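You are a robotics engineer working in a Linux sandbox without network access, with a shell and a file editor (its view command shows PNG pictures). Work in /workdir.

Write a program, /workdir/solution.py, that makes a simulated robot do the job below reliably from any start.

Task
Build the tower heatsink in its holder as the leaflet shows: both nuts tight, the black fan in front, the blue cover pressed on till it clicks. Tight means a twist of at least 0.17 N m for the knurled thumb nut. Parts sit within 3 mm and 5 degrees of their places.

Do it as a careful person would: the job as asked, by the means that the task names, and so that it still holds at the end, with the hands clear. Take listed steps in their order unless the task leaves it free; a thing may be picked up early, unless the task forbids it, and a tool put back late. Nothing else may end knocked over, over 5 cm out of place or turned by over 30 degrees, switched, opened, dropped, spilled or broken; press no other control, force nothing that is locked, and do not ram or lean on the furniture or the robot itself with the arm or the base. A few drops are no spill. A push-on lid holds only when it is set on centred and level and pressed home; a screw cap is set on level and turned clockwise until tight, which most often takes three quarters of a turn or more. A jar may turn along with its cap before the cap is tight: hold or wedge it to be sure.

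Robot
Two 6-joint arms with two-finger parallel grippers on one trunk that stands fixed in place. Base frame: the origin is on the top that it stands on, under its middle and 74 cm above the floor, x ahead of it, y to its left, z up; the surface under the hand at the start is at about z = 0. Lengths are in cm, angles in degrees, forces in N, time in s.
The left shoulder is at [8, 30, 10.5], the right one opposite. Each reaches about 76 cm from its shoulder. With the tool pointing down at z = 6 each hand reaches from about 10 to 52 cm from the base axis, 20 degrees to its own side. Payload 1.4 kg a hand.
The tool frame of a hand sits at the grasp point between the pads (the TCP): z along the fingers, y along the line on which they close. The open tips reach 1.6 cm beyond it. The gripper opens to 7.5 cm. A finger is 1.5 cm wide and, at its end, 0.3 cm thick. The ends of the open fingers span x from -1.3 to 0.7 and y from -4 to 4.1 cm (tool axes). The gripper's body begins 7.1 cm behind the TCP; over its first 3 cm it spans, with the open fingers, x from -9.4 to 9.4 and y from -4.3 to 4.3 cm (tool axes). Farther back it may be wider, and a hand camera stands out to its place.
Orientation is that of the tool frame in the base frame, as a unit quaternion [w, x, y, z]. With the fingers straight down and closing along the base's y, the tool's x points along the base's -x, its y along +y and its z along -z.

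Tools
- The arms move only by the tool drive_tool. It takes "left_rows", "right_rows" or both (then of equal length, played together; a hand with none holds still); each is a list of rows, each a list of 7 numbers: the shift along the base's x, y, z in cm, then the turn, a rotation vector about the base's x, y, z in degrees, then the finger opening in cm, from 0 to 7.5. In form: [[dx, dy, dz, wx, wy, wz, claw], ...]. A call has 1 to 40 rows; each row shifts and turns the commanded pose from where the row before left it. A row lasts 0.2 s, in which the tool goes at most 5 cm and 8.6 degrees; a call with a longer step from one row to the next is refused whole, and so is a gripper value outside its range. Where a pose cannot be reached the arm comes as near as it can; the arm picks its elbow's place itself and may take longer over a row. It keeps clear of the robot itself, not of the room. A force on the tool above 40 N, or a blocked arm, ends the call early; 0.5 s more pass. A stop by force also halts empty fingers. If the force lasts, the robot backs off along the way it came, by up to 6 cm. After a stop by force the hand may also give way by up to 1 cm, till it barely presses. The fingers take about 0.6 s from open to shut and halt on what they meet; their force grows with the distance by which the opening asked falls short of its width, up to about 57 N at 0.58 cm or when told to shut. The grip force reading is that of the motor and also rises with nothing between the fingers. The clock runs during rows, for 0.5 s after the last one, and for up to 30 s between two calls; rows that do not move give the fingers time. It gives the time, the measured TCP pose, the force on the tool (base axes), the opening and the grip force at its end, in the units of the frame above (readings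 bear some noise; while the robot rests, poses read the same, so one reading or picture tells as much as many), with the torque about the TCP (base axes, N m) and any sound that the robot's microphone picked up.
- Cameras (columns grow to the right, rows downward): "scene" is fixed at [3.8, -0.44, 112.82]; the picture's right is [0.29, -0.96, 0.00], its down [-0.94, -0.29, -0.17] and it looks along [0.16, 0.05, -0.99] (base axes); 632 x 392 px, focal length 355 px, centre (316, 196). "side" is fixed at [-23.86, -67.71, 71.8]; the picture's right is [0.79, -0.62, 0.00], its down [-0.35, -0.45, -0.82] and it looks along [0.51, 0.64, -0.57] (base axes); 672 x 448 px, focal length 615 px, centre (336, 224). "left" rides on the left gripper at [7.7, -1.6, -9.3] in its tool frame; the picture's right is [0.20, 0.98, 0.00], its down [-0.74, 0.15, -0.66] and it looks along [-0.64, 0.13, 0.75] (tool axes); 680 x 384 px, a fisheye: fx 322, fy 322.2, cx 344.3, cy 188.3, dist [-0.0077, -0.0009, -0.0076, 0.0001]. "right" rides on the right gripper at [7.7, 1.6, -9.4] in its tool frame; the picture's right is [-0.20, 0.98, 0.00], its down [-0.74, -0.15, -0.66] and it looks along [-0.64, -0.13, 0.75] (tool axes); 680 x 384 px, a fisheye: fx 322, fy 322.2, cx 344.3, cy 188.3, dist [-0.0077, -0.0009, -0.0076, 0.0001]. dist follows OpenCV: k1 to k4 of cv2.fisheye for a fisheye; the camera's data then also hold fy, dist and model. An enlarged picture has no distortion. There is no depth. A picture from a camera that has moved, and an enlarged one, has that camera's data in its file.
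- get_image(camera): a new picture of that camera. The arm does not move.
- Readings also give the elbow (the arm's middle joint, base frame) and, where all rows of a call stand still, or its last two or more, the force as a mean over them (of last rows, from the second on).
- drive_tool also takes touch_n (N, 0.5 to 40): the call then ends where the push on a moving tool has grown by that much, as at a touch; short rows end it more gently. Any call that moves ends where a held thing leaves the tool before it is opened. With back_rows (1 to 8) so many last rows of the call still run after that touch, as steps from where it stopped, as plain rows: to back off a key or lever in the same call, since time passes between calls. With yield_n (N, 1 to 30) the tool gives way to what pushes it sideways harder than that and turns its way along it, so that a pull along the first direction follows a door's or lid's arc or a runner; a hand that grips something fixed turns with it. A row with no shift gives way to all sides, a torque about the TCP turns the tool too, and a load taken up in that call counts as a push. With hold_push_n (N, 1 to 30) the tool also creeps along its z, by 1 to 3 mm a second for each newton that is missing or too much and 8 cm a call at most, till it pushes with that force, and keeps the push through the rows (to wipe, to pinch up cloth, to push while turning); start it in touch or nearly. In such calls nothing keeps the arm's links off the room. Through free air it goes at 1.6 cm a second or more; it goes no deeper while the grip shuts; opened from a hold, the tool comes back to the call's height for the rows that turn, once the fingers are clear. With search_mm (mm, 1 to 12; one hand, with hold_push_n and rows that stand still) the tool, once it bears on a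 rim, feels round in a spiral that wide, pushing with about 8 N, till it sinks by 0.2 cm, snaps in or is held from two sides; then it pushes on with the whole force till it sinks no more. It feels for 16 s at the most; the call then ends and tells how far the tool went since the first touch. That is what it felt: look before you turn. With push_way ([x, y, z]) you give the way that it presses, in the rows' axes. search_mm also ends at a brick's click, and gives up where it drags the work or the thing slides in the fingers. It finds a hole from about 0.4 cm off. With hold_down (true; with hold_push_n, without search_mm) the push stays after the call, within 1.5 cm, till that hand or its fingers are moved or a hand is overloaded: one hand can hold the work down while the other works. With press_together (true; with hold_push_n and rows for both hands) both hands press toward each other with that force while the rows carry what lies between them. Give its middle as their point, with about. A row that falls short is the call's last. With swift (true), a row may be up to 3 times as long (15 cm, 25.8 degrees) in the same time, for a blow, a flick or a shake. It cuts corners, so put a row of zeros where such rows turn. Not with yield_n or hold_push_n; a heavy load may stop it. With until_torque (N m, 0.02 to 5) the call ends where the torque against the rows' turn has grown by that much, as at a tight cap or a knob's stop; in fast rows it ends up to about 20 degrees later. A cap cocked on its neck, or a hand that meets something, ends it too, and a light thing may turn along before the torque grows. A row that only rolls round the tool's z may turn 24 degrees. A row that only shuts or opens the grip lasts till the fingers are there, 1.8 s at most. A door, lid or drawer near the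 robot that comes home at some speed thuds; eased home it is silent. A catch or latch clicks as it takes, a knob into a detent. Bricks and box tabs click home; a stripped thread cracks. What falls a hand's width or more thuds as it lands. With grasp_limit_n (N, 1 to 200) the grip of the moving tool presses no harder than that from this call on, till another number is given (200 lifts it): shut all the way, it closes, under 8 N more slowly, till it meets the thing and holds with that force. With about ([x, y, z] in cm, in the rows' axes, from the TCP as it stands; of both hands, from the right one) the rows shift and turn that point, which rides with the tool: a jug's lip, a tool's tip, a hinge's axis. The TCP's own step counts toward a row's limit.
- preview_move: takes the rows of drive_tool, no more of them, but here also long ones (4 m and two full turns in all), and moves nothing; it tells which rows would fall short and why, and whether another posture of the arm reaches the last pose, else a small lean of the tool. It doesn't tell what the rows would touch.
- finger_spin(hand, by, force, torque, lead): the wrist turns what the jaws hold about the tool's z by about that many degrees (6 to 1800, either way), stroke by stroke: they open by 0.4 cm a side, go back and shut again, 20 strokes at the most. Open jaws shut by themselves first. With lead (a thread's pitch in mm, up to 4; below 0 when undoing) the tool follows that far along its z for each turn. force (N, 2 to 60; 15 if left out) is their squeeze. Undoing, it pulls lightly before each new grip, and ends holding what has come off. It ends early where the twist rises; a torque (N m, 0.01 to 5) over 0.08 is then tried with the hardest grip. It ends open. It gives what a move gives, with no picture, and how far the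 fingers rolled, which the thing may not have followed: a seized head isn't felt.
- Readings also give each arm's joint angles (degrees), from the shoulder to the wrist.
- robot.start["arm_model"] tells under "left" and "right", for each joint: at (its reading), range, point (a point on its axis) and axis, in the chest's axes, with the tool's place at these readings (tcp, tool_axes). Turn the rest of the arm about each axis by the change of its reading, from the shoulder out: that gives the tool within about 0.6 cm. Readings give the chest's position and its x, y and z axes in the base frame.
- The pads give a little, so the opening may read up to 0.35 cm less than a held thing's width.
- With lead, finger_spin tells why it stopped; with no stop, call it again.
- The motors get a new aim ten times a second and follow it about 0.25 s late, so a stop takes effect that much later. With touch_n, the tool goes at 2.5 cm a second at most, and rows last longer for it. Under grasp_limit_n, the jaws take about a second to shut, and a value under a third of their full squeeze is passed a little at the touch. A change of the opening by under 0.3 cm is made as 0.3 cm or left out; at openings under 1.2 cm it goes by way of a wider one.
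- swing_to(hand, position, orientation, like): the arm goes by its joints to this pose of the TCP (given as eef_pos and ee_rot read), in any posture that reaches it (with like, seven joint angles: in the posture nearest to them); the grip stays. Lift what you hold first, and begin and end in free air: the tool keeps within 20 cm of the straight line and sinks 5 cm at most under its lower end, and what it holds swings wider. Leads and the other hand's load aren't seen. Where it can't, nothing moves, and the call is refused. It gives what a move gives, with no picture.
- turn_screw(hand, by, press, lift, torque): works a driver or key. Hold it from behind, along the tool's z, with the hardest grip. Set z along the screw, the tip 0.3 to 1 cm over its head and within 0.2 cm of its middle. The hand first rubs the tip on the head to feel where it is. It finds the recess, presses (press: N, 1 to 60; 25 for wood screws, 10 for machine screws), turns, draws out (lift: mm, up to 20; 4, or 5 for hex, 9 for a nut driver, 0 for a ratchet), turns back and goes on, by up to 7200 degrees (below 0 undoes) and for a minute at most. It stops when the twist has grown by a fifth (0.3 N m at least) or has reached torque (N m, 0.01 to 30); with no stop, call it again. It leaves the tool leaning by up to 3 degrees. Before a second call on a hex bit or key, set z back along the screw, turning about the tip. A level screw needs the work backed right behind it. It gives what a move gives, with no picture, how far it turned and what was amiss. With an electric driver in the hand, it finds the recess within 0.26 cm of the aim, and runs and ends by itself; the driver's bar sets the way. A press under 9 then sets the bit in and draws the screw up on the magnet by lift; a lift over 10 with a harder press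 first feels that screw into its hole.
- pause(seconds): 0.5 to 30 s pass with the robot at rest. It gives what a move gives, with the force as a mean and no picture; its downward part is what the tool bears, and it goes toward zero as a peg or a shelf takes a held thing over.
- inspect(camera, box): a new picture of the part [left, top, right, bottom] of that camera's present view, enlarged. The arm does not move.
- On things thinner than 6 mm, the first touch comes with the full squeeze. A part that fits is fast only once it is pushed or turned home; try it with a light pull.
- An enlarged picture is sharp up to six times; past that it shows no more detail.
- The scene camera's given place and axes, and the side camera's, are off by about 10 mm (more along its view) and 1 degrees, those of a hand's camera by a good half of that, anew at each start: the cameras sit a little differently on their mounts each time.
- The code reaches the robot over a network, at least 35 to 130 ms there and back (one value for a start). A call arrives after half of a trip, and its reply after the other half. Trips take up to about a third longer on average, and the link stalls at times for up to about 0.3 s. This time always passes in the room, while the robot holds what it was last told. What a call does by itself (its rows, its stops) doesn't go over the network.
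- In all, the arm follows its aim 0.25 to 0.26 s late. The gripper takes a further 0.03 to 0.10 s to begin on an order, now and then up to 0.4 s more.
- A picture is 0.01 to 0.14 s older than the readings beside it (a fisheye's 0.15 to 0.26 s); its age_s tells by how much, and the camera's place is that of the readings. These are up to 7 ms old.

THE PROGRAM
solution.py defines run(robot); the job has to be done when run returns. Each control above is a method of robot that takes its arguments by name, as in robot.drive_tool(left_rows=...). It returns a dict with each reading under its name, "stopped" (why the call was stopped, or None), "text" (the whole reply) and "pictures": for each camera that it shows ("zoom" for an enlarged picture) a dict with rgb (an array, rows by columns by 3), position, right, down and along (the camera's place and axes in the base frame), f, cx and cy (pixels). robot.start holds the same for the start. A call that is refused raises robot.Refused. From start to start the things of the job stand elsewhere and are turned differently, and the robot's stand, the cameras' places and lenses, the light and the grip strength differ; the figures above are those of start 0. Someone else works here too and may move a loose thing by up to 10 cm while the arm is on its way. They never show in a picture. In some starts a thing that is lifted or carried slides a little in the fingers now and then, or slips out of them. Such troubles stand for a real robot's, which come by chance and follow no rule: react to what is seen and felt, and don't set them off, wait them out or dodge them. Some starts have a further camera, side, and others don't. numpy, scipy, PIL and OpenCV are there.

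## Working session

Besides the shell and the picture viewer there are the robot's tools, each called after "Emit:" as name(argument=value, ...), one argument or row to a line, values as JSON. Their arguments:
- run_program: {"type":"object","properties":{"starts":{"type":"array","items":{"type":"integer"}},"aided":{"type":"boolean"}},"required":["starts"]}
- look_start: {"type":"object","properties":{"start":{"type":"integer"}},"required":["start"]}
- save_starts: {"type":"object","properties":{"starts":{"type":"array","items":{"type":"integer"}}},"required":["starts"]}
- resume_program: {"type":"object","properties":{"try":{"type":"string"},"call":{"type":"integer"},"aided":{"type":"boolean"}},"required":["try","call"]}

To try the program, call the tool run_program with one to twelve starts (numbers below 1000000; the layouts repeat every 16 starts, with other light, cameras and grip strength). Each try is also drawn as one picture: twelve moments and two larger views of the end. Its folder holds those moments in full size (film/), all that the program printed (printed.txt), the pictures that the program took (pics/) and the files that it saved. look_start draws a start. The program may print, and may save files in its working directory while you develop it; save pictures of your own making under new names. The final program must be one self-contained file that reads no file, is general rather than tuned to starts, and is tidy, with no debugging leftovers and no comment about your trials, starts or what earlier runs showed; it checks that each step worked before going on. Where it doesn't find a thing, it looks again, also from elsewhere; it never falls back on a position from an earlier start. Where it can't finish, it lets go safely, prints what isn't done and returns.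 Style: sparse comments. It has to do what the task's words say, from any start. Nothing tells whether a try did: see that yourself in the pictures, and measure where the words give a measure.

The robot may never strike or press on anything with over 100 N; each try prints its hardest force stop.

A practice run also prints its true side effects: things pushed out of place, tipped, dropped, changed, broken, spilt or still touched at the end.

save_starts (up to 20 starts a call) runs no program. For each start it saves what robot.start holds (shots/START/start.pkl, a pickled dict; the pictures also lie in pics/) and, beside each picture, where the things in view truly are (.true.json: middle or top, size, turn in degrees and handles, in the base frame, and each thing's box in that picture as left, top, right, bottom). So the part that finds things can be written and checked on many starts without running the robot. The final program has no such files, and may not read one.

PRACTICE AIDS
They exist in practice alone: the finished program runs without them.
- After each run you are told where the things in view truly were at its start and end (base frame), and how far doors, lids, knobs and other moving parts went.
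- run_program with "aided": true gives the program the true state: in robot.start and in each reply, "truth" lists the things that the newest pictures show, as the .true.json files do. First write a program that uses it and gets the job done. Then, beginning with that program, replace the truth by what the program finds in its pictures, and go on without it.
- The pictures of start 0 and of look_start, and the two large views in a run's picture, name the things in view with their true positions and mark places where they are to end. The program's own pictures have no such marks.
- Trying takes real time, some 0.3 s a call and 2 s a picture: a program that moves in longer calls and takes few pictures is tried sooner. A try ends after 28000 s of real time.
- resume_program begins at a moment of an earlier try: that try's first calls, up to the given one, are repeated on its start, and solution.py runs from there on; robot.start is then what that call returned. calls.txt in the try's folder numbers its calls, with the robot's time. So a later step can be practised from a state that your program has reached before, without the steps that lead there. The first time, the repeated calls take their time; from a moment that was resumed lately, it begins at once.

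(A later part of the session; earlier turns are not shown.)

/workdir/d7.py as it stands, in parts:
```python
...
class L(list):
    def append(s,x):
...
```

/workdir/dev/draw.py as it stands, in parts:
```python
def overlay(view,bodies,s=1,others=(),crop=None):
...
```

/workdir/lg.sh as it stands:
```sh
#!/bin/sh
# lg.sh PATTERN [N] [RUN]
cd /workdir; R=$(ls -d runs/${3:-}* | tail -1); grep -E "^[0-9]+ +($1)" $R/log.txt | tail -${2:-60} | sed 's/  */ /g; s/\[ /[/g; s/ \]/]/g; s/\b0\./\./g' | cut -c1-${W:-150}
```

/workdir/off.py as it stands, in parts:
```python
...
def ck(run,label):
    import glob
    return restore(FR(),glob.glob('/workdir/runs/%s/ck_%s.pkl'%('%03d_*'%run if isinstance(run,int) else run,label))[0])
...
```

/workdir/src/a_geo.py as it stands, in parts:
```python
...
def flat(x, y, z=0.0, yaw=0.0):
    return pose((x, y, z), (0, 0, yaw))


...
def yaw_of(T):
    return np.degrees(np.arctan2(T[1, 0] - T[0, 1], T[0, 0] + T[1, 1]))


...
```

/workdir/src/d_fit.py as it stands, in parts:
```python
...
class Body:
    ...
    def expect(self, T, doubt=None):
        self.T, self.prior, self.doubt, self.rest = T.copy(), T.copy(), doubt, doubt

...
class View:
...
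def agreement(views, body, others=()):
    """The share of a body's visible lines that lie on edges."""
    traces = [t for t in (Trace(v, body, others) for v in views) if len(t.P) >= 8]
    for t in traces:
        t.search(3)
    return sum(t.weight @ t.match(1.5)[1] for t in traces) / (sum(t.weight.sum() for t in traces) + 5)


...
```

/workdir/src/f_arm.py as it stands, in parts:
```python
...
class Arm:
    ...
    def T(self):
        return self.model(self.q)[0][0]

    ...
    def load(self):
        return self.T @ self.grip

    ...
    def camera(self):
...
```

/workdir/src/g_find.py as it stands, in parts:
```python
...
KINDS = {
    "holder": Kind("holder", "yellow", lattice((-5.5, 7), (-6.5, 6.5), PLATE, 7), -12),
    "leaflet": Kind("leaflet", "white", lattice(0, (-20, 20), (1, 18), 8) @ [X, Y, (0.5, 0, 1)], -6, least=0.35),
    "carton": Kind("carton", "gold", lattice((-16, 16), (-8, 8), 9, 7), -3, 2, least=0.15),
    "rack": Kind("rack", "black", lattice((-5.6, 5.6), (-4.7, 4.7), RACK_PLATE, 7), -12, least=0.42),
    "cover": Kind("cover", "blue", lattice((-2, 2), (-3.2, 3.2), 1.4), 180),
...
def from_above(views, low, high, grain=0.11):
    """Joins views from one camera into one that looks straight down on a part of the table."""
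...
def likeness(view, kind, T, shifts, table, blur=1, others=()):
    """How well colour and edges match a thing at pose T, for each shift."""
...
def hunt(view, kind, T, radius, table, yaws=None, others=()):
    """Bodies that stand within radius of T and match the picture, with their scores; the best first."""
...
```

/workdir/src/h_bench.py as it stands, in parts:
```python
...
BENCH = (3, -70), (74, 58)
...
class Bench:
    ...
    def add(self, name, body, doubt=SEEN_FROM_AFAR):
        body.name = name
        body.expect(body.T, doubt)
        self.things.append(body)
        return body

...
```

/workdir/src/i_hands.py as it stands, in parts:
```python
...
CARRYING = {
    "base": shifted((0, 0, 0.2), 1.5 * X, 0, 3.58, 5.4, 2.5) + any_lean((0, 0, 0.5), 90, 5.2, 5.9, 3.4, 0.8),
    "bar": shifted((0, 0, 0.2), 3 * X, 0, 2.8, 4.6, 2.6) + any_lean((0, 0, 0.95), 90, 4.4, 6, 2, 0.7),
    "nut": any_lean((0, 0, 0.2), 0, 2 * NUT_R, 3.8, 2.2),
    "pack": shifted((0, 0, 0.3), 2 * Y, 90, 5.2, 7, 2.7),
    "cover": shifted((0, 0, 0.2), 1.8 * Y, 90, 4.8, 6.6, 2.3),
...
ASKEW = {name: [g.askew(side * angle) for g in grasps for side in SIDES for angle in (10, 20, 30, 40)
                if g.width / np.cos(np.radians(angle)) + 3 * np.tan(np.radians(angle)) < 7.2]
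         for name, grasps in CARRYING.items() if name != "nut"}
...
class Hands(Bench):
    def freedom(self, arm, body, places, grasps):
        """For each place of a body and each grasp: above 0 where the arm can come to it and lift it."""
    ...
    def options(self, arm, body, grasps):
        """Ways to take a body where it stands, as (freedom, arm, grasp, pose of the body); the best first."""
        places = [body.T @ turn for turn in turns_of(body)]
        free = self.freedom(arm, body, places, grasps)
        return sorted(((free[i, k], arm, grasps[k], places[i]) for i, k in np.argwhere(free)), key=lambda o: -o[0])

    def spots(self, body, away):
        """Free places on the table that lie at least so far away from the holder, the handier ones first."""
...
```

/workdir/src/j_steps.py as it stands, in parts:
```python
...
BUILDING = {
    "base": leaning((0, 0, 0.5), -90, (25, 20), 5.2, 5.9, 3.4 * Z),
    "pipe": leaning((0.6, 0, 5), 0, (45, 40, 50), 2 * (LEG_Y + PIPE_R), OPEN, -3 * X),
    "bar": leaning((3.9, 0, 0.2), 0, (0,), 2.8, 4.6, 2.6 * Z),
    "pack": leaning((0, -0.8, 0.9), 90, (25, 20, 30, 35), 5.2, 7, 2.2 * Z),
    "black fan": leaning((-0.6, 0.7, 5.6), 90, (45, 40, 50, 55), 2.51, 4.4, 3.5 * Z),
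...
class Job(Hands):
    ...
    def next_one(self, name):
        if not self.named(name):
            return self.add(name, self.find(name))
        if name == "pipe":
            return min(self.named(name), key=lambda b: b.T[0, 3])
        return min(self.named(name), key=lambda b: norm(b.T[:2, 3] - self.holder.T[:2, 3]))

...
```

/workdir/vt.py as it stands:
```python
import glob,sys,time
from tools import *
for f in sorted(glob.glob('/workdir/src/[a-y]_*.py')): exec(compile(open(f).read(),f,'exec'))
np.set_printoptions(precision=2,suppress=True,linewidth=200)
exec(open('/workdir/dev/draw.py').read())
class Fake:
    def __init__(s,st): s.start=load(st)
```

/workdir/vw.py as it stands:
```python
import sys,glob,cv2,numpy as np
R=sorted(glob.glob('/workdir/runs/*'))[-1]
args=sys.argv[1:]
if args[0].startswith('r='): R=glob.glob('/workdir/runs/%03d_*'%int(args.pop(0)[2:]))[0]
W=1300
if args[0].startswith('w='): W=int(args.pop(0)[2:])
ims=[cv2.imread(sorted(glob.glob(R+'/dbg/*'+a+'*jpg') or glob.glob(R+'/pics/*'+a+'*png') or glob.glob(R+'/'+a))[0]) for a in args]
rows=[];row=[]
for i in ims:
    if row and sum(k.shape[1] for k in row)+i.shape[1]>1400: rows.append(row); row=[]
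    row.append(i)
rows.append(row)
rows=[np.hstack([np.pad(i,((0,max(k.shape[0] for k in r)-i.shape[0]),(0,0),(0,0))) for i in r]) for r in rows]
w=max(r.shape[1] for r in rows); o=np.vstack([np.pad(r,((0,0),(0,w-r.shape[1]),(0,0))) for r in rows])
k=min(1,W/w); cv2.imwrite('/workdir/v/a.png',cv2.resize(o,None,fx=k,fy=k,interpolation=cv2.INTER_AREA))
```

```bash
cd /workdir; W=200 ./lg.sh "." 14 039_start0; tail -12 runs/039_start0/moves.txt | cut -c1-220; echo; W=200 ./lg.sh "." 12 039_start1; echo; W=160 ./lg.sh "study|find|TROUBLE|grasp|width" 30 039_start4; echo; W=200 ./lg.sh "relay|CHECK|TROUBLE|study" 12 039_start5
```

```text
380 tighten 1984.00 148.00 149.12 [-.04 -.06 .01] .03 2.06 TRUE [-4.2 .1 3.7] yaw 22.0 tilt 0 | 
381 tighten 1984.00 145.00 146.00 [-.03 -.06 .05] .03 2.06 TRUE [-4.2 .1 3.7] yaw 19.0 tilt 0 | 
382 tighten 1984.00 142.00 143.35 [. -.01 .07] .03 2.06 TRUE [-4.2 .1 3.7] yaw 17.0 tilt 0 | 
383 tighten 1984.00 139.00 140.55 [-.06 .04 .05] .03 2.06 TRUE [-4.2 .1 3.7] yaw 14.0 tilt 0 | 
384 tighten 1984.00 136.00 137.59 [-.02 .05 .01] .03 2.06 TRUE [-4.2 .1 3.7] yaw 11.0 tilt 0 | 
385 tighten 1984.00 133.00 134.63 [-.07 .01 .04] .03 2.06 TRUE [-4.2 .1 3.7] yaw 8.0 tilt 0 | m
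386 tighten 1984.00 130.00 131.60 [-.07 .04 .01] .03 2.06 TRUE [-4.2 .1 3.7] yaw 5.0 tilt 0 | m
387 tighten 1984.00 127.00 128.29 [-.08 .08 .03] .03 2.06 TRUE [-4.2 .1 3.7] yaw 2.0 tilt 0 | m
388 tighten 1984.00 124.00 125.44 [-.05 .11 .02] .03 2.06 TRUE [-4.2 .1 3.7] yaw -1.0 tilt 0 | 
389 tighten 1984.00 121.00 122.22 [-.1 .03 .02] .03 2.06 TRUE [-4.2 .1 3.7] yaw -4.0 tilt 1 | 
390 tighten 1984.00 118.00 119.54 [-.07 .14 .03] .03 2.06 TRUE [-4.2 .1 3.7] yaw -7.0 tilt 0 | 
391 stroke 2046.00 117.67 [-.04 .16 .04] [-.3 -1.81 -.14] 2.07 TRUE [-4.2 .1 3.7] yaw -67.0 tilt 0 |
392 stroke 2108.00 118.20 [-.07 .18 .04] [-1.02 -.36 1.46] 1.93 TRUE [-4.2 . 3.7] yaw -126.0 tilt 1 
393 GAVE UP row 2 steps farther than a row can; nothing moved
# tighten 1984.00 121.00 122.22 [-0.1   0.03  0.02] 0.03 2.06 TRUE [-4.2  0.1  3.7] yaw -4.0 tilt 1 | 
390 drive t783 r n3 d[ 0.03  0.02  0.03 -0.08 -0.1  -3.01] c0.00  -> p[28.3  -5.4   5.23] F[-1.   -2.42  0.12] M[-0.07  0.14  0.03] o2.06 g57  
# tighten 1984.00 118.00 119.54 [-0.07  0.14  0.03] 0.03 2.06 TRUE [-4.2  0.1  3.7] yaw -7.0 tilt 0 | 
391 drive t789 r n23 d[ 0.02  0.01  0.01 -0.06 -0.06 -2.01] c0.00 {'until_torque': 0.14} -> p[28.25 -5.36  5.22] F[-0.3  -1.81 -0.14] M[-0.04  0.16  0.04] o2.07 g57  
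# stroke 2046.00 117.67 [-0.04  0.16  0.04] [-0.3  -1.81 -0.14] 2.07 TRUE [-4.2  0.1  3.7] yaw -67.0 tilt 0 |
392 drive t795 r n23 d[ 0.  0.  0.  0.  0. -0.] c0.00 {'until_torque': 0.14} -> p[28.21 -5.24  5.23] F[-1.02 -0.36  1.46] M[-0.07  0.18  0.04] o1.93 g57  
# stroke 2108.00 118.20 [-0.07  0.18  0.04] [-1.02 -0.36  1.46] 1.93 TRUE [-4.2  0.   3.7] yaw -126.0 tilt 1 
# GAVE UP row 2 steps farther than a row can; nothing moved
394 drive t796 r n13 d[-0.03  0.14 -3.02 -0.23  0.67  2.17] c0.00 {'touch_n': 6} -> p[28.21 -5.21  5.21] F[0.2 1.6 2.3] M[-0.05  0.08  0.05] o1.93 g57 stopped in row 3 (right hand): the force on the tool changed by as mu
395 drive t797 r n2 d[0. 0. 0. 0. 0. 0.] c3.40  -> p[28.27 -5.3   5.16] F[-0.61 -0.87  0.45] M[-0.01  0.03  0.01] o3.44 g0  
396 drive t799 r n5 d[ 0.09 -0.07  2.15  0.   -0.26 -0.62] c3.40  -> p[28.33 -5.25  7.14] F[-0.06  0.62 -0.79] M[-0.01  0.04  0.  ] o3.44 g0  
397 drive t808 r n38 d[ -22.3   -48.18   10.76   44.18  -30.75 -201.23] c3.40  -> p[  6.01 -53.39  17.98] F[-0.03  0.02 -0.76] M[0.01 0.03 0.02] o3.44 g0  

317 seated nut .51 [. .08 .05 -.14 .44 .] TRUE [-4.2 .1 3.7] yaw -117.0 tilt 0 | mine [-4.2 .08 3.68] -90.0 .5
317 CHECKPOINT step06 t=727 real=1010 cpu=79 rss=316
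317 spans [-22. 22.] [-28. 28.] [-34. -6.] [-14. 14.] [-6. 6.]
317 TROUBLE no hand can take the black fan
317 TROUBLE no hand can take the black fan
317 TROUBLE no hand can take the black fan
317 TROUBLE no hand can take the black fan
317 TROUBLE no hand can take the black fan
317 TROUBLE no hand can take the black fan
317 TROUBLE no hand can take the black fan
317 TROUBLE no hand can take the black fan
317 GAVE UP no hand can take the black fan

433 find base (np.float64(.7112396930195002), array([11.16, -5.29]))
436 study base 1.60
436 study base 11
443 find base (np.float64(.7122369171346385), array([11.16, -5.3]))
446 study base 1.60
446 study base 11
453 find base (np.float64(.7116758580252743), array([11.16, -5.3]))
456 study base 1.60
456 study base 11
463 find base (np.float64(.709695921036996), array([11.16, -5.29]))
463 TROUBLE the base can't be taken
466 study base 1.60
466 study base 11
473 find base (np.float64(.7102979001438671), array([11.16, -5.29]))
476 study base 1.60
476 study base 11
483 find base (np.float64(.7085349443127816), array([11.16, -5.29]))
486 study base 1.60
486 study base 11
493 find base (np.float64(.7105067452102823), array([11.16, -5.29]))
496 study base 1.60
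496 study base 11
503 find base (np.float64(.7092915632944383), array([11.16, -5.3]))
506 study base 1.60
506 study base 11
513 find base (np.float64(.7066576093182868), array([11.16, -5.29]))
516 study base 1.60
516 study base 11
523 find base (np.float64(.7100222263963067), array([11.16, -5.3]))
523 TROUBLE the base can't be taken

447 study pack 1.60 .81 [.27 .03 . -. -. .33]
449 study pack 1.60 .89 [-.03 -.04 . -. -. .05]
454 CHECKPOINT held8 t=1161 real=1672 cpu=140 rss=314
468 CHECKPOINT step08 t=1188 real=1710 cpu=143 rss=314
468 TROUBLE no hand can take the pack
468 TROUBLE no hand can take the pack
468 TROUBLE no hand can take the pack
468 TROUBLE no hand can take the pack
468 TROUBLE no hand can take the pack
468 TROUBLE no hand can take the pack
468 TROUBLE no hand can take the pack
468 TROUBLE no hand can take the pack
```

```bash
cd /workdir; ls runs/039_start4/dbg | head -30 | tr '\n' ' '; python3 vw.py r=39 2>/dev/null; sed -i 's/if args\[0\].startswith(.r=.): R=.*/if args[0].startswith("r="): R=sorted(glob.glob("\/workdir\/runs\/%s*"%args.pop(0)[2:]))[0]/' vw.py; python3 vw.py r=039_start4 0436_lost; W=200 ./lg.sh "stroke|tighten|spans" 200 039_start0 | awk 'NR<4|| /stroke/' | tail -8;  W=200 ./lg.sh "stroke|tighten|spans" 200 039_start0 | grep -m3 -B2 tighten
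```

```text
0018_fix.jpg 0018_fix.pkl 0020_fix.jpg 0020_fix.pkl 0022_fix.jpg 0022_fix.pkl 0024_fix.jpg 0024_fix.pkl 0026_fix.jpg 0026_fix.pkl 0034_fix.jpg 0034_fix.pkl 0036_fix.jpg 0036_fix.pkl 0038_fix.jpg 0038_fix.pkl 0040_fix.jpg 0040_fix.pkl 0042_fix.jpg 0042_fix.pkl 0046_lost.jpg 0046_lost.pkl 0056_lost.jpg 0056_lost.pkl 0066_lost.jpg 0066_lost.pkl 0076_lost.jpg 0076_lost.pkl 0086_lost.jpg 0086_lost.pkl 364 stroke 1612.00 117.21 [-.04 .09 .09] [-.62 -2.01 -.03] 2.07 TRUE [-4.2 .1 3.8] yaw -14.0 tilt 0 |
365 stroke 1674.00 116.88 [-.05 .12 .06] [-1.65 1.08 1.97] 1.92 TRUE [-4.2 . 3.8] yaw -89.0 tilt 0 |
366 stroke 1736.00 116.48 [.03 -.01 .03] [-1.18 -.89 1.08] 1.93 TRUE [-4.2 -.1 3.7] yaw -140.0 tilt 0 
367 stroke 1798.00 116.77 [-.06 .09 .03] [-2.68 .91 2.6] 1.91 TRUE [-4.2 -.1 3.7] yaw 151.0 tilt 0 |
368 stroke 1860.00 116.40 [-.01 .04 .03] [-4.33 3.74 5.58] 1.45 TRUE [-4.2 -.1 3.7] yaw 73.0 tilt 0 | 
369 stroke 1922.00 168.23 [.07 .2 -.11] [-.5 .1 3.1] 1.92 TRUE [-4.2 . 3.7] yaw 52.0 tilt 1 | 
391 stroke 2046.00 117.67 [-.04 .16 .04] [-.3 -1.81 -.14] 2.07 TRUE [-4.2 .1 3.7] yaw -67.0 tilt 0 |
392 stroke 2108.00 118.20 [-.07 .18 .04] [-1.02 -.36 1.46] 1.93 TRUE [-4.2 . 3.7] yaw -126.0 tilt 1 
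368 stroke 1860.00 116.40 [-.01 .04 .03] [-4.33 3.74 5.58] 1.45 TRUE [-4.2 -.1 3.7] yaw 73.0 tilt 0 | 
369 stroke 1922.00 168.23 [.07 .2 -.11] [-.5 .1 3.1] 1.92 TRUE [-4.2 . 3.7] yaw 52.0 tilt 1 | 
371 tighten 1984.00 175.00 175.80 [.08 -.05 .02] .03 2.06 TRUE [-4.2 . 3.7] yaw 48.0 tilt 0 | 
372 tighten 1984.00 172.00 172.86 [.03 -.07 .02] .03 2.06 TRUE [-4.2 . 3.7] yaw 45.0 tilt 0 | 
373 tighten 1984.00 169.00 170.05 [-.01 -.01 -.05] .03 2.06 TRUE [-4.2 . 3.7] yaw 43.0 tilt 0 | 
```

View /workdir/v/a.png

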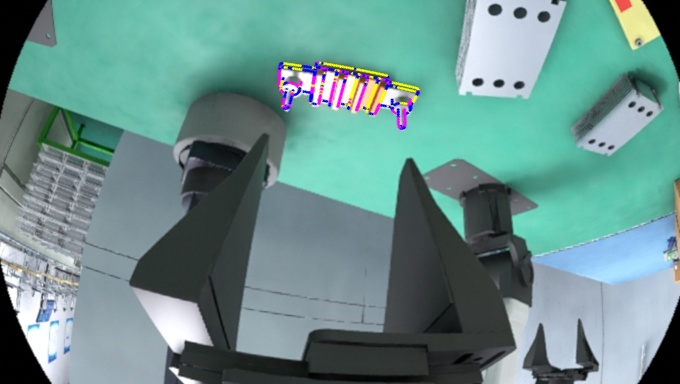

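```bash
cd /workdir; grep -E "^3[3-7][0-9] " runs/039_start0/moves.txt | sed 's/{.*}//; s/  */ /g' | cut -c1-150 | head -48;  W=200 ./lg.sh "spans" 200 039_start0
```

```text
330 drive t547 r n3 d[ 0.25 0.12 0.03 -0.14 -0.08 -0.25] c0.00 -> p[27.83 -5.88 5.52] F[-0.71 -1.76 -0.18] M[ 0.02 0.02 -0.01] o2.07 g57 
333 drive t550 r n3 d[ 0.01 0.01 0.21 0.03 0.05 -0.02] c0.00 -> p[27.92 -5.87 5.64] F[-0.01 -0.28 -1.34] M[ 0. 0.01 -0.01] o2.07 g57 
334 drive t551 r n5 d[ 0. 0. -0.5 0. -0. 0. ] c0.00 -> p[27.83 -5.9 5.34] F[ 0.25 -0.11 0.13] M[ 0. 0.03 -0.01] o2.07 g57 
335 drive t553 r n7 d[ 0. 0. -0.7 0. -0. 0. ] c0.00 -> p[27.96 -5.89 4.71] F[-0.85 -0.19 3.62] M[ 0.08 0.11 -0.01] o2.06 g57 
336 drive t554 r n3 d[ 0. 0. -0.05 0. -0. 0. ] c0.00 -> p[27.97 -5.89 4.71] F[-0.93 -0.19 2.85] M[0.05 0.1 0.04] o2.06 g57 
337 drive t559 r n20 d[ 0.41 0.43 0.92 -1.75 -2.21 -58.47] c0.00 -> p[28.43 -5.54 5.69] F[-0.91 -2.24 -0.14] M[-0.11 0.04 0.03] o2.06 g56 
338 drive t565 r n23 d[-0.06 0.07 0.18 1.51 0.43 -0.02] c0.00 -> p[28.32 -5.55 5.9 ] F[-0.2 -2.04 0.2 ] M[-0.07 0.18 0.06] o2.04 g57 
339 drive t571 r n23 d[ 0. 0. -0.01 0. 0. -0. ] c0.00 -> p[28.34 -5.56 5.85] F[ 0.24 -0.42 0.36] M[-0.1 0.07 0.06] o1.93 g57 
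340 drive t577 r n23 d[ 0. 0. -0.01 0. 0. -0. ] c0.00 -> p[28.32 -5.49 5.8 ] F[-0.02 0.01 0.54] M[-0.04 0.19 0.02] o2.06 g56 
341 drive t583 r n23 d[ 0. 0. -0.01 0. 0. -0. ] c0.00 -> p[28.3 -5.53 5.77] F[-0.47 -2. -0.19] M[-0.03 0.15 0.05] o2.04 g57 
342 drive t589 r n23 d[ 0. 0. -0.01 0. 0. 0. ] c0.00 -> p[28.33 -5.46 5.71] F[-0.39 -2.1 -0.28] M[-0.08 0.08 0. ] o1.93 g57 
343 drive t595 r n23 d[ 0. 0. -0.01 0. 0. -0. ] c0.00 -> p[28.29 -5.47 5.72] F[-0.83 -1.85 -0.11] M[-0.1 0.05 0.02] o2.06 g57 
344 drive t601 r n23 d[ 0. 0. -0.01 0. 0. -0. ] c0.00 -> p[28.29 -5.48 5.69] F[-0.43 -1.48 1.09] M[-0.03 0.18 0.03] o2.04 g57 
345 drive t606 r n23 d[ 0. 0. -0.01 0. 0. -0. ] c0.00 -> p[28.31 -5.42 5.67] F[-0.82 -2.2 0.18] M[-0.02 0.1 0.01] o1.93 g57 
346 drive t612 r n23 d[ 0. 0. -0.01 0. 0. -0. ] c0.00 -> p[28.3 -5.43 5.69] F[-0.28 -2.18 0.06] M[-0.04 0.07 -0.03] o2.06 g57 
347 drive t618 r n23 d[ 0. 0. -0.01 0. 0. -0. ] c0.00 -> p[28.27 -5.47 5.65] F[-0.34 -2.07 -0.19] M[-0.05 0.17 0.03] o2.04 g56 
348 drive t624 r n23 d[ 0. 0. -0.01 0. 0. -0. ] c0.00 -> p[28.33 -5.46 5.56] F[-0.08 -1.96 0.27] M[-0.05 0.11 0.04] o1.93 g57 
349 drive t630 r n23 d[ 0. 0. -0.01 0. 0. -0. ] c0.00 -> p[28.32 -5.39 5.6 ] F[-0.54 -1.45 0.45] M[-0.05 0.14 0.02] o2.06 g57 
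350 drive t636 r n23 d[ 0. 0. -0.01 0. 0. -0. ] c0.00 -> p[28.28 -5.41 5.6 ] F[-0.39 -2.46 -0.18] M[-0.08 0.08 0.03] o2.06 g57 
351 drive t642 r n23 d[ 0. 0. -0.01 0. 0. -0. ] c0.00 -> p[28.35 -5.44 5.63] F[-0.7 -1.79 0.71] M[-0.04 0.18 0.04] o1.93 g57 
352 drive t648 r n23 d[ 0. 0. -0.01 0. 0. -0. ] c0.00 -> p[28.32 -5.38 5.51] F[-0.16 -2.19 -0.42] M[-0.06 0.07 0.08] o2.06 g57 
353 drive t654 r n23 d[ 0. 0. -0.01 0. 0. -0. ] c0.00 -> p[28.28 -5.35 5.48] F[-0.8 -1.94 0.33] M[-0.06 0.17 -0.02] o2.04 g58 
354 drive t660 r n23 d[ 0. 0. -0.01 0. 0. 0. ] c0.00 -> p[28.28 -5.4 5.43] F[-0.4 -2.55 -0.25] M[-0.06 0.12 0.04] o1.93 g57 
355 drive t666 r n23 d[ 0. 0. -0.01 0. 0. 0. ] c0.00 -> p[28.29 -5.37 5.42] F[-0.08 -2.27 -0.32] M[-0.1 0.13 0.04] o2.06 g57 
356 drive t672 r n23 d[ 0. 0. -0.01 0. 0. -0. ] c0.00 -> p[28.27 -5.33 5.39] F[ 0.02 -0.75 0.52] M[-0.05 0.18 0.02] o2.04 g57 
357 drive t678 r n23 d[ 0. 0. -0.01 0. 0. -0. ] c0.00 -> p[28.3 -5.36 5.42] F[-0.18 -2.67 -0.26] M[-0.11 0.08 0.02] o1.93 g57 
358 drive t684 r n23 d[ 0. 0. -0.01 0. 0. 0. ] c0.00 -> p[28.24 -5.33 5.33] F[-0.06 -2.51 0.06] M[-0.06 0.17 0.04] o2.06 g57 
359 drive t690 r n23 d[ 0. 0. -0.01 0. 0. -0. ] c0.00 -> p[28.24 -5.34 5.38] F[-0.13 -2.34 0.61] M[-0.05 0.21 0.07] o2.02 g57 
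360 drive t695 r n23 d[ 0. 0. -0.01 0. 0. -0. ] c0.00 -> p[28.31 -5.38 5.35] F[0.27 0.77 1.03] M[-0.08 0.06 0.03] o1.93 g57 
361 drive t702 r n23 d[ 0. 0. -0.01 0. 0. -0. ] c0.00 -> p[28.28 -5.33 5.31] F[-0.43 -1.78 0.23] M[-0.06 0.11 0.02] o2.06 g57 
362 drive t708 r n23 d[ 0. 0. -0.01 0. 0. -0. ] c0.00 -> p[28.31 -5.29 5.25] F[-0.97 -1.43 0.29] M[-0.06 0.07 0.05] o2.02 g57 
363 drive t714 r n23 d[ 0. 0. -0.01 0. 0. -0. ] c0.00 -> p[28.27 -5.21 5.2 ] F[-0.99 -0.89 0.95] M[-0.01 0.15 0.03] o1.93 g57 
364 drive t720 r n23 d[ 0. 0. -0.01 0. 0. -0. ] c0.00 -> p[28.26 -5.24 5.21] F[-0.62 -2.01 -0.03] M[-0.04 0.09 0.09] o2.07 g58 
365 drive t726 r n23 d[ 0. 0. -0.01 0. 0. -0. ] c0.00 -> p[28.18 -5.02 5.16] F[-1.65 1.08 1.97] M[-0.05 0.12 0.06] o1.92 g57 
366 drive t732 r n23 d[ 0. 0. -0.01 0. 0. -0. ] c0.00 -> p[28.22 -5.11 5.11] F[-1.18 -0.89 1.08] M[ 0.03 -0.01 0.03] o1.93 g57 
367 drive t743 r n23 d[ 0. 0. -0.01 0. -0. -0. ] c0.00 -> p[28.12 -5.14 5.1 ] F[-2.68 0.91 2.6 ] M[-0.06 0.09 0.03] o1.91 g57 
368 drive t750 r n23 d[ 0. 0. -0.01 0. 0. -0. ] c0.00 -> p[28. -4.71 5.01] F[-4.33 3.74 5.58] M[-0.01 0.04 0.03] o1.45 g57 
369 drive t754 r n23 d[ 0. 0. -0.01 0. -0. -0. ] c0.00 -> p[27.32 -5.7 4.3 ] F[-0.5 0.1 3.1] M[ 0.07 0.2 -0.11] o1.92 g57 stopped in row 15 (right han
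370 drive t759 r n14 d[ 0.44 -0.22 0.05 0.37 -0.55 9.95] c0.00 -> p[27.76 -5.9 4.3 ] F[-0.59 -0.61 -0.17] M[ 0.04 -0.01 -0.01] o2.06 g56 
371 drive t760 r n3 d[ 0.02 0.03 0.04 -0.11 -0.14 -3.03] c0.00 -> p[27.82 -5.88 4.34] F[-2.08 -1.61 0.43] M[ 0.08 -0.05 0.02] o2.06 g57 
372 drive t761 r n3 d[ 0.02 0.03 0.04 -0.11 -0.14 -3.03] c0.00 -> p[27.81 -5.82 4.39] F[-1.05 -1.75 0.98] M[ 0.03 -0.07 0.02] o2.06 g57 
373 drive t762 r n3 d[ 0.02 0.03 0.05 -0.11 -0.13 -3.03] c0.00 -> p[27.83 -5.79 4.44] F[-0.79 -0.82 1.17] M[-0.01 -0.01 -0.05] o2.06 g57 
374 drive t764 r n3 d[ 0.02 0.03 0.05 -0.1 -0.13 -3.03] c0.00 -> p[27.88 -5.77 4.47] F[-1.9 -1.83 0.98] M[ 0.07 -0.1 -0.03] o2.06 g57 
375 drive t765 r n3 d[ 0.02 0.03 0.05 -0.1 -0.13 -3.03] c0.00 -> p[27.85 -5.7 4.52] F[-0.47 -1.54 1.21] M[-0.06 0.01 -0.03] o2.06 g58 
376 drive t766 r n3 d[ 0.02 0.03 0.05 -0.1 -0.13 -3.03] c0.00 -> p[27.83 -5.63 4.56] F[ 0.08 -1.14 -0.2 ] M[-0.02 0.1 0.06] o2.06 g57 
377 drive t767 r n3 d[ 0.02 0.03 0.05 -0.1 -0.12 -3.03] c0.00 -> p[27.89 -5.65 4.6 ] F[-0.43 -1.27 0.29] M[-0.06 0.08 0. ] o2.06 g56 
378 drive t768 r n3 d[ 0.02 0.03 0.04 -0.09 -0.12 -3.03] c0.00 -> p[27.9 -5.62 4.65] F[-0.12 -1.83 0.29] M[-0.02 0.02 0.03] o2.06 g56 
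379 drive t770 r n3 d[ 0.02 0.03 0.04 -0.09 -0.12 -3.03] c0.00 -> p[27.95 -5.63 4.71] F[-0.69 -1.87 0.09] M[ 0.03 -0.02 0.04] o2.06 g57 
313 spans [116. 178.] [118. 176.] [124. 174.]
```

```bash
cd /workdir; for s in 1 2 5 6; do echo == $s; W=200 ./lg.sh "spans" 200 039_start$s; grep -E "^[0-9]+ stroke" runs/039_start$s/log.txt | sed 's/\[ */[/g; s/  */ /g' | awk '{printf "%s ",$11}'; echo;  grep -E "^[0-9]+ (stroke|tighten)" runs/039_start$s/log.txt | sed 's/\[ */[/g; s/ *\]/]/g; s/  */ /g' | awk '$2=="tighten"{printf "%s@%d ",$8,$3}' | tr -d ']'; echo; done
```

```text
== 1
229 spans [116. 168.] [120. 166.] [126. 166.]
317 spans [-22. 22.] [-28. 28.] [-34. -6.] [-14. 14.] [-6. 6.]
1.93 1.93 1.93 -0.59] 1.96 1.93 -1.23] 1.93 ] 1.93 1.93 ] 1.93 1.93 1.93 1.93 1.93 1.93 ] -0.37] 1.93 1.93 ] 1.93 1.93 ] 1.93 1.91 1.93 ] 1.93 1.93 1.91 1.93 1.91 1.93 1.93 1.43] 1.93 1.93 1.93 1.93 1.93 1.93 2.00 2.05 2.07 
0.05@2444 0.04@2444 0.@2444 0.03@2444 0.14@2444 0.15@2444 0.22@2444 0.26@2444 0.22@2444 0.24@2444 0.25@2444 0.3@2444 0.3@2444 0.39@2444 
== 2
254 spans [114. 182.] [118. 180.] [124. 180.]
335 spans [-22. 22.] [-30. 28.] [-34. 34.] [-14. 14.] [-6. 6.]
2.03 2.09 2.06 1.97 1.94 2.03 0.27] ] 1.94 0.06] 2.03 2.06 2.06 ] 1.94 ] 2.06 2.06 2.00 1.94 ] 2.03 2.06 2.06 1.94 -0.21] 2.03 2.06 2.06 1.94 1.94 2.03 2.06 2.06 1.94 1.94 2.03 2.06 2.06 2.00 2.06 2.06 2.00 1.91 2.03 2.09 2.00 1.91 2.03 2.09 2.00 1.94 ] 2.09 2.00 1.94 2.06 1.65] 1.94 2.03 2.09 2.03 1.94 2.03 2.09 2.00 1.94 2.03 2.09 ] 1.94 2.06 ] 2.00 1.91 2.06 ] 2.00 1.94 1.94 
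0.07@2240 0.02@2240 0.02@2240 0.07@2240 0.16@2240 0.21@2240 0.29@2240 0.24@2240 0.28@2240 0.25@2240 0.31@2240 0.3@2240 0.37@2240 0.02@2320 0.01@2320 -0.04@2320 0.11@2320 0.32@2320 
== 5
256 spans [116. 168.] [120. 168.] [126. 166.]
369 spans [-22. 22.] [-28. 28.] [-34. -16.] [-14. 14.] [-6. 6.]
1.94 ] 1.94 1.94 1.94 1.94 1.94 1.94 ] -0.99] 1.94 1.94 1.94 1.94 1.94 1.94 1.94 -1.69] 1.96 1.96 1.96 1.96 ] 1.94 1.94 1.96 1.96 1.96 1.96 1.94 1.94 1.96 1.94 1.96 -2.54] -1.61] 1.96 1.96 1.96 1.94 1.94 1.94 -2.6 1.96 1.96 1.94 1.96 1.94 1.94 2.02 2.07 ] 1.91 3.09] 2.05 2.07 2.05 1.96 1.91 3.16] 2.02 2.07 2.05 1.91 1.94 1.84] 2.07 2.05 1.91 1.91 ] 2.05 2.07 2.05 1.91 1.94 2.02 2.07 3.77] 1.91 2.5 2.02 2.07 ] 1.94 1.91 3.48] 2.07 
0.09@2304 0.05@2304 0.01@2304 -0.01@2304 0.08@2304 0.15@2304 0.18@2304 0.26@2304 0.27@2304 0.27@2304 0.27@2304 0.31@2304 -0.01@2240 0.08@2240 0.19@2240 0.2@2240 0.19@2240 0.24@2240 0.33@2240 
== 6
299 spans [116. 170.] [120. 168.] [126. 166.]
379 spans [-22. 22.] [-30. 30.] [-34. 2.] [-14. 14.] [-6. 6.]
1.93 1.96 2.02 2.07 2.07 2.00 1.93 1.96 2.02 2.07 ] 2.00 1.93 1.96 2.02 2.07 2.07 2.02 1.93 1.96 2.02 2.07 2.07 2.05 1.96 1.96 ] 0.15] 2.07 2.05 1.96 ] 0.25] 2.07 2.07 2.07 2.00 1.93 0.02] 2.02 2.07 2.07 2.07 1.93 2.05 2.07 0.84] 2.05 ] 1.96 2.05 2.07 1.93 2.02 2.07 1.93 2.05 2.07 1.96 2.02 2.07 1.96 4.09] 2.07 1.96 2.02 2.07 1.96 1.19] 2.07 1.96 2.02 2.07 1.8 2.02 2.07 -2.3] 
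0.12@2214 0.16@2214 0.19@2214 0.21@2214 0.19@2214 0.23@2214 0.25@2214 0.26@2214 0.3@2214 0.14@2160 0.19@2160 0.11@2160 0.06@2160 -0.01@2160 0.08@2160 0.15@2160 0.17@2160 0.26@2160 0.24@2160 0.27@2160 0.31@2160 
```

```bash
cd /workdir; for s in 1 2 5 6; do echo == $s; grep -E "until_torque" runs/039_start$s/moves.txt | sed 's/{.*}//; s/\[ */[/g; s/ *\]/]/g; s/  */ /g' | awk '{n++; if (n%6==2 || /stopped/) print $1,$5,$14,$15,$16,$17,$18,$19,$23,$25}'; done
```

```text
== 1
252 n19 p[32.79 -10.02 5.71] F[-1.7 -1.65 -0.97] o1.93 
258 n19 p[32.73 -10.06 5.67] F[-0.72 -2.5 -1.23] o1.93 
264 n19 p[32.75 -10. 5.59] F[0.11 -1.44 -0.85] o1.93 
270 n19 p[32.74 -10.06 5.53] F[-1.68 -1.25 0.6] o1.93 
276 n19 p[32.74 -9.99 5.47] F[0.04 -0.84 -0.27] o1.93 
282 n19 p[32.7 -9.97 5.4] F[-0.83 1.26 0.92] o1.93 
288 n19 p[32.68 -9.98 5.42] F[-0.38 -1.07 -0.24] o1.93 
294 n19 p[32.66 -9.94 5.37] F[-1.36 -0.02 0.64] o1.93 
298 n19 p[32.37 -9.97 5.28] F[0.4 3. 0.9] o2.07 stopped
== 2
278 n21 p[27.73 -4.26 6.17] F[-0.63 -2.35 -0.02] o2.03 
284 n21 p[27.67 -4.29 6.08] F[0.23 -2.58 0.27] o2.09 
290 n21 p[27.6 -4.24 5.97] F[-0.28 -1.57 0.08] o2.06 
296 n21 p[27.66 -4.37 6.06] F[-0.96 -1.3 0.03] o2.00 
302 n21 p[27.67 -4.52 6.07] F[-0.29 -1.12 0.15] o1.94 
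308 n21 p[27.53 -4.33 6.02] F[0.22 -1.67 -0.13] o1.94 
314 n21 p[27.52 -4.45 6.06] F[0.13 -0.86 0.27] o2.03 
317 n21 p[27.19 -4.33 6.15] F[0.6 1.1 0.7] o2.00 stopped
365 n21 p[36.39 -5.2 5.46] F[3.13 1.3 4.96] o2.06 
371 n21 p[36.42 -5.26 5.3] F[1.91 -0.06 2.27] o1.91 
377 n21 p[36.42 -5.23 5.25] F[2.88 0.78 3.29] o2.09 
383 n21 p[36.43 -5.27 5.07] F[1.92 0.78 2.91] o2.03 
389 n21 p[36.42 -5.27 4.84] F[2.3 0.42 1.89] o2.00 
395 n21 p[36.4 -5.29 4.73] F[0.58 0.31 1.13] o2.06 
401 n21 p[36.47 -5.34 4.71] F[-0.82 -0.77 0.02] o2.00 
403 n21 p[36.47 -5.08 4.89] F[-2.9 -1.6 -0.3] o1.94 stopped
== 5
305 n19 p[32.78 -10.5 5.56] F[-1.31 -1.88 -0.62] o1.94 
311 n19 p[32.8 -10.47 5.53] F[-1.78 -2.81 -1.44] o1.94 
317 n19 p[32.87 -10.51 5.45] F[-1.8 -2.86 -1.41] o1.94 
323 n19 p[32.89 -10.53 5.38] F[-1.74 -3.38 -1.53] o1.96 
329 n19 p[32.9 -10.49 5.4] F[-1.07 -2.14 -1.15] o1.94 
335 n19 p[32.97 -10.53 5.32] F[-1.56 -3.76 -2.99] o1.94 
341 n19 p[32.99 -10.56 5.32] F[-1.26 -4.69 -2.16] o1.96 
347 n19 p[33.01 -10.52 5.3] F[-1.69 -4.8 -2.6] o1.96 
352 n19 p[32.96 -10.74 4.88] F[0.8 1.4 1.5] o1.94 stopped
392 n18 p[41.43 -10.83 5.58] F[2.45 0.76 3.82] o1.94 
398 n21 p[41.45 -10.8 5.28] F[3.11 1.33 3.09] o1.96 
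404 n21 p[41.48 -10.81 5.24] F[3.45 0.62 3.16] o1.94 
410 n21 p[41.45 -10.83 5.18] F[1.63 0.07 1.84] o2.02 
416 n21 p[41.52 -10.9 5.1] F[3.32 0.71 2.29] o2.05 
422 n21 p[41.48 -10.84 5.08] F[0.37 -0.59 1.95] o2.07 
428 n21 p[41.57 -10.84 5.03] F[3.14 0.76 3.9] o2.05 
432 n21 p[41.58 -10.78 5.01] F[-1.2 -0.3 -0.5] o2.07 stopped
== 6
325 n21 p[32.35 -10.04 5.27] F[-1.02 -1.89 0.03] o1.93 
331 n21 p[32.41 -10.18 5.25] F[-1.74 -1.01 0.59] o1.93 
337 n21 p[32.4 -10.17 5.2] F[-1.96 -1.4 0.07] o1.93 
343 n21 p[32.31 -10.07 5.1] F[-1.25 -1.88 0.11] o1.93 
349 n21 p[32.38 -10.04 5.02] F[-1.8 -1.17 -0.91] o1.96 
355 n21 p[32.34 -10.08 4.91] F[-2.15 -0.67 0.66] o1.96 
361 n21 p[32.31 -9.99 4.88] F[-1.05 -0.6 0.27] o2.00 
365 n21 p[32.11 -10.19 4.68] F[-0.1 0.1 0.7] o2.07 stopped
418 n23 p[41.37 -10.7 5.54] F[1.32 0.46 1.29] o2.07 
424 n23 p[41.39 -10.69 5.41] F[2.48 1.08 0.28] o2.05 
430 n23 p[41.38 -10.72 5.37] F[2.84 0.84 3.21] o2.02 
436 n23 p[41.38 -10.74 5.24] F[2.67 1.29 1.59] o2.02 
442 n23 p[41.34 -10.71 5.26] F[2.94 1.08 4.16] o2.02 
448 n23 p[41.4 -10.69 5.21] F[2.62 1.02 4.02] o2.02 
453 n23 p[41.38 -10.61 5.15] F[-3.1 -0.9 -2.3] o1.96 stopped
```

```bash
cd /workdir; cat > d9.py <<'E'
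exec(open('/workdir/off.py').read())
for run,lab,name in (('039_start1','step06','black fan'),('039_start5','step08','pack')):
    j=ck(run,lab); print([(b.name,b.T[:2,3],round(yaw_of(b.T))) for b in j.things]); print(j.right.errors[:12], j.stand.T[:3,3])
    b=j.next_one(name); print(b.T[:2,3])
    for a in j.arms:
        for G_ in (CARRYING,ASKEW):
            o=j.options(a,b,G_[name]); print(a.side,len(o),[round(float(x[0]),2) for x in o[:5]])
    print(len(j.spots(b,22 if 'fan' in name else 0)))
E
python3 d9.py
```

```text
[('leaflet', array([51.52, -8.96]), -2), ('carton', array([48.77, 43.91]), 0), ('carton', array([ 47.79, -59.11]), -1), ('rack', array([45.03, 18.91]), -1), ('cover', array([45.89,  6.34]), 17), ('nut', array([24.6 ,  5.84]), 5), ('pack', array([ 35.55, -38.58]), 176), ('pack', array([ 36.11, -27.47]), 104), ('pack', array([ 18.49, -11.86]), 167), ('pack', array([ 21.64, -39.35]), 66), ('black fan', array([ 46.94, -20.29]), 175), ('white fan', array([ 52.4, -40. ]), 117)]
[-0.37  0.15 -0.01 -1.01 -0.28  0.8   0.31  0.03  0.37 -0.31  0.5  -0.1 ] [-0.31  0.5   0.  ]
[ 46.94 -20.29]
left 0 []
left 1 [0.27]
right 45 [0.9, 0.89, 0.88, 0.85, 0.81]
right 261 [0.58, 0.58, 0.57, 0.56, 0.54]
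99
[('leaflet', array([52.58,  6.37]), 0), ('carton', array([48.47, 44.06]), 0), ('carton', array([ 48.5 , -59.13]), 0), ('rack', array([45.02, 19.02]), 0), ('cover', array([40.51,  6.57]), 124), ('pack', array([ 21.07, -37.01]), 104), ('pack', array([ 36.46, -41.98]), 47), ('white fan', array([ 47.42, -35.5 ]), -7), ('pack', array([ 60.89, -12.23]), 90), ('black fan', array([15.22, -2.53]), 0)]
[ 0.03  0.65  0.38 -2.26  0.04 -0.77  0.18 -0.15  0.33 -0.23  0.52 -0.04] [-0.23  0.52  0.  ]
[ 60.89 -12.23]
left 0 []
left 0 []
right 0 []
right 0 []
152
```

```bash
cd /workdir; grep -E "^[0-9]+ (find|\[)" runs/039_start5/log.txt | sed 's/array//g; s/  */ /g' | cut -c1-700; cat > d9.py <<'E'
exec(open('/workdir/off.py').read())
j=ck('039_start1','step06'); b=j.next_one('black fan'); a=j.right
sp=j.spots(b,22); print(sp[:96,:2].round().tolist())
for f,_,g,pl in j.options(a,b,CARRYING[b.name])[:3]:
    places=np.array([flat(*p,y) for p in sp[:96] for y in range(0,360,30)])
    fr=j.freedom(a,b,places,[g])[:,0]; th=j.freedom(a,b,places,BUILDING[b.name]).max(1)
    print(g.T[:3,2],(fr>0).sum(),(th>0).sum(),((fr>0)&(th>0)).sum())
E
python3 d9.py; ls runs/039_start5/pics | head -60 | tr '\n' ' '
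```

```text
11 [('leaflet', ([52.58, 6.37]), 0), ('carton', ([48.47, 44.06]), 0), ('carton', ([ 48.5 , -59.13]), 0), ('rack', ([45.02, 19.02]), 0), ('cover', ([40.51, 6.57]), 124), ('base', ([28.81, 21.77]), 105), ('nut', ([29.76, 6.52]), 3), ('nut', ([24.87, 4.3 ]), 5), ('pack', ([ 33.57, -31.99]), 90), ('pack', ([ 21.07, -37.01]), 104), ('pack', ([ 36.46, -41.98]), 47), ('bar', ([16.57, 10.73]), 46), ('black fan', ([ 47.24, -14.65]), 157), ('white fan', ([ 47.42, -35.5 ]), -7), ('pipe', ([41.02, 19.01]), 0), ('pipe', ([45.02, 19.02]), 0), ('pipe', ([49.02, 19.02]), 0), ('holder', ([37.49, -9.92]), 0)]
72 find pack (np.float64(0.6135171027020836), ([ 60.89, -12.23]))
[[14.0, 4.0], [17.0, 1.0], [15.0, 4.0], [14.0, 1.0], [15.0, 1.0], [14.0, 7.0], [15.0, 10.0], [15.0, 7.0], [14.0, 10.0], [17.0, 4.0], [18.0, 14.0], [17.0, 10.0], [30.0, 14.0], [24.0, 17.0], [25.0, 17.0], [22.0, 17.0], [26.0, 17.0], [21.0, 17.0], [28.0, 17.0], [19.0, 17.0], [29.0, 17.0], [19.0, 14.0], [17.0, 7.0], [18.0, 17.0], [29.0, 14.0], [30.0, 17.0], [18.0, 10.0], [21.0, 14.0], [24.0, 20.0], [25.0, 20.0], [22.0, 20.0], [26.0, 20.0], [21.0, 20.0], [17.0, 14.0], [28.0, 20.0], [19.0, 20.0], [29.0, 20.0], [18.0, 20.0], [22.0, 14.0], [28.0, 14.0], [24.0, 14.0], [30.0, 20.0], [21.0, -26.0], [32.0, 14.0], [25.0, 14.0], [26.0, 14.0], [19.0, -26.0], [17.0, 17.0], [24.0, 23.0], [25.0, 23.0], [22.0, 23.0], [26.0, 23.0], [21.0, 23.0], [28.0, 23.0], [15.0, 14.0], [19.0, 23.0], [29.0, 23.0], [14.0, 14.0], [30.0, 23.0], [18.0, 23.0], [32.0, 17.0], [17.0, 20.0], [24.0, 27.0], [25.0, 27.0], [22.0, 27.0], [26.0, 27.0], [21.0, 27.0], [28.0, 27.0], [32.0, 20.0], [29.0, 27.0], [19.0, 27.0], [18.0, -26.0], [30.0, 27.0], [17.0, -22.0], [24.0, -29.0], [15.0, 17.0], [17.0, 23.0], [24.0, 30.0], [22.0, 30.0], [18.0, -22.0], [21.0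, 30.0], [32.0, 23.0], [15.0, -22.0], [19.0, 30.0], [25.0, 30.0], [32.0, 27.0], [22.0, -29.0], [25.0, -29.0], [15.0, 20.0], [18.0, 27.0], [21.0, -29.0], [19.0, -29.0], [18.0, -29.0], [15.0, 23.0], [26.0, 30.0], [33.0, 23.0]]
[ 0.   -0.64 -0.77] 350 404 0
[ 0.   -0.57 -0.82] 338 404 0
[ 0.   -0.71 -0.71] 370 404 0
000_left.json 000_left.png 000_right.json 000_right.png 000_scene.json 000_scene.png 000_side.json 000_side.png 007_scene.json 007_scene.png 008_zoom.json 008_zoom.png 009_zoom.json 009_zoom.png 010_zoom.json 010_zoom.png 011_zoom.json 011_zoom.png 012_zoom.json 012_zoom.png 013_zoom.json 013_zoom.png 016_left.json 016_left.png 018_left.json 018_left.png 022_left.json 022_left.png 024_left.json 024_left.png 027_left.json 027_left.png 029_left.json 029_left.png 032_left.json 032_left.png 036_right.json 036_right.png 038_right.json 038_right.png 042_right.json 042_right.png 044_right.json 044_right.png 047_right.json 047_right.png 049_right.json 049_right.png 051_right.json 051_right.png 052_scene.json 052_scene.png 053_zoom.json 053_zoom.png 054_zoom.json 054_zoom.png 055_zoom.json 055_zoom.png 056_zoom.json 056_zoom.png 
```

```bash
cd /workdir; cat > d9.py <<'E'
exec(open('/workdir/off.py').read())
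import json,glob
j=ck('039_start5','step00')
def pic(p):
    d=json.load(open(p[:-3]+'json')); d['rgb']=cv2.imread(p)[...,::-1].copy(); return d
fs=sorted(glob.glob('/workdir/runs/039_start5/pics/00[7-9]*png')+glob.glob('/workdir/runs/039_start5/pics/01[0-3]*png'))
print(json.load(open(fs[0][:-3]+'json')).keys())
v=from_above([View(pic(f)) for f in fs],np.subtract(BENCH[0],6),np.add(BENCH[1],6)); v.camera.expect(j.scene_fix@v.told)
cv2.imwrite('/workdir/v/a.png',overlay(v,j.things+j.built,1)[...,::-1]); print(v.size)
known=[b for b in j.things+j.built if not(b.name=='pack' and b.T[0,3]>60)]
for b in hunt(v,KINDS['pack'],flat(62.5,-35),4,j.table,others=known): print(b.score,b.T[:2,3],yaw_of(b.T),likeness(v,KINDS['pack'],b.T,np.zeros((1,3)),j.table,1,known),agreement([v],b,known))
E
python3 d9.py
```

```text
dict_keys(['position', 'right', 'down', 'along', 'f', 'cx', 'cy', 'age_s'])
[1273  755]
0.5692416076686736 [ 62.75 -34.93] 36.218213747436906 (array([0.64], dtype=float32), array([0.57])) 0.5081474021846782
```

View /workdir/v/a.png

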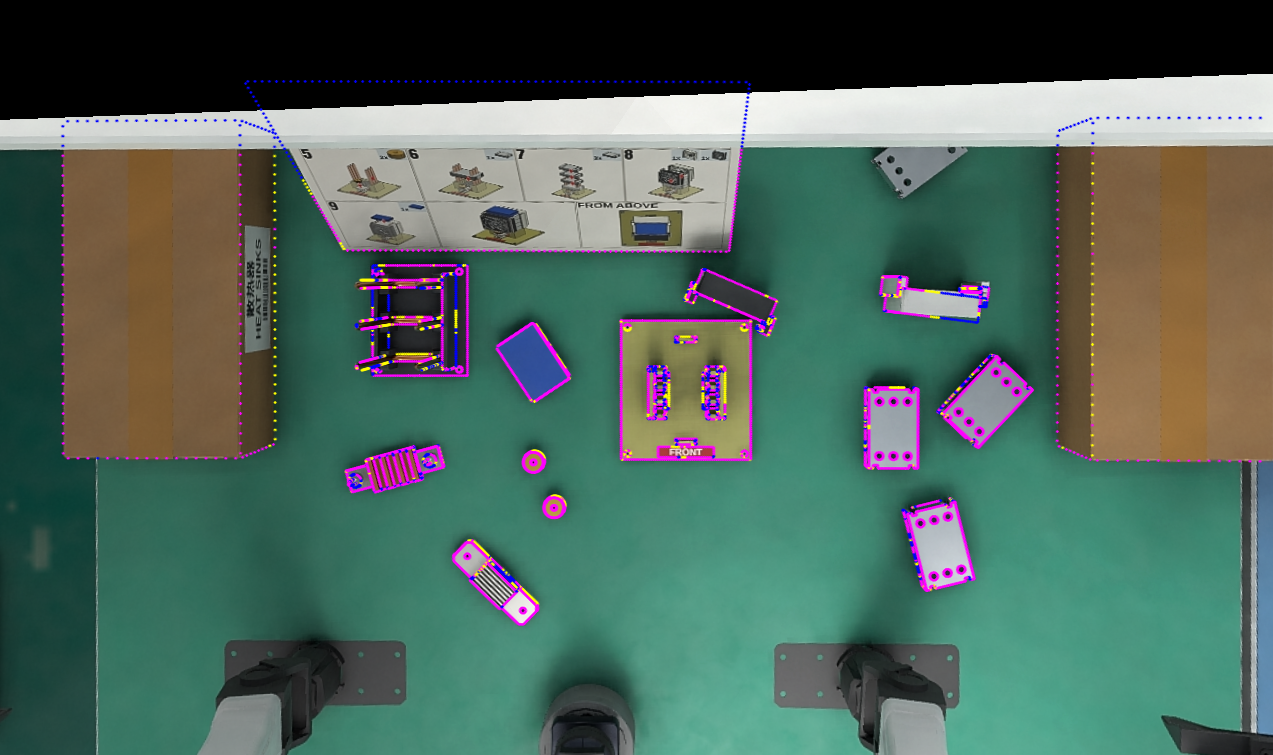

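```bash
cd /workdir; python3 - <<'E'
import cv2,numpy as np,glob
ims=[]
for k in (5,1,0,7):
    a=cv2.imread(glob.glob('/workdir/shots/%d/pics/*scene.png'%k)[0]); s=glob.glob('/workdir/shots/%d/pics/*side.png'%k)
    b=cv2.imread(s[0]) if s else np.zeros((448,672,3),np.uint8)
    ims.append(np.hstack([cv2.resize(a,(480,298)),cv2.resize(b,(447,298))]))
cv2.imwrite('v/a.png',np.vstack(ims))
E
```

```text
(no output)
```

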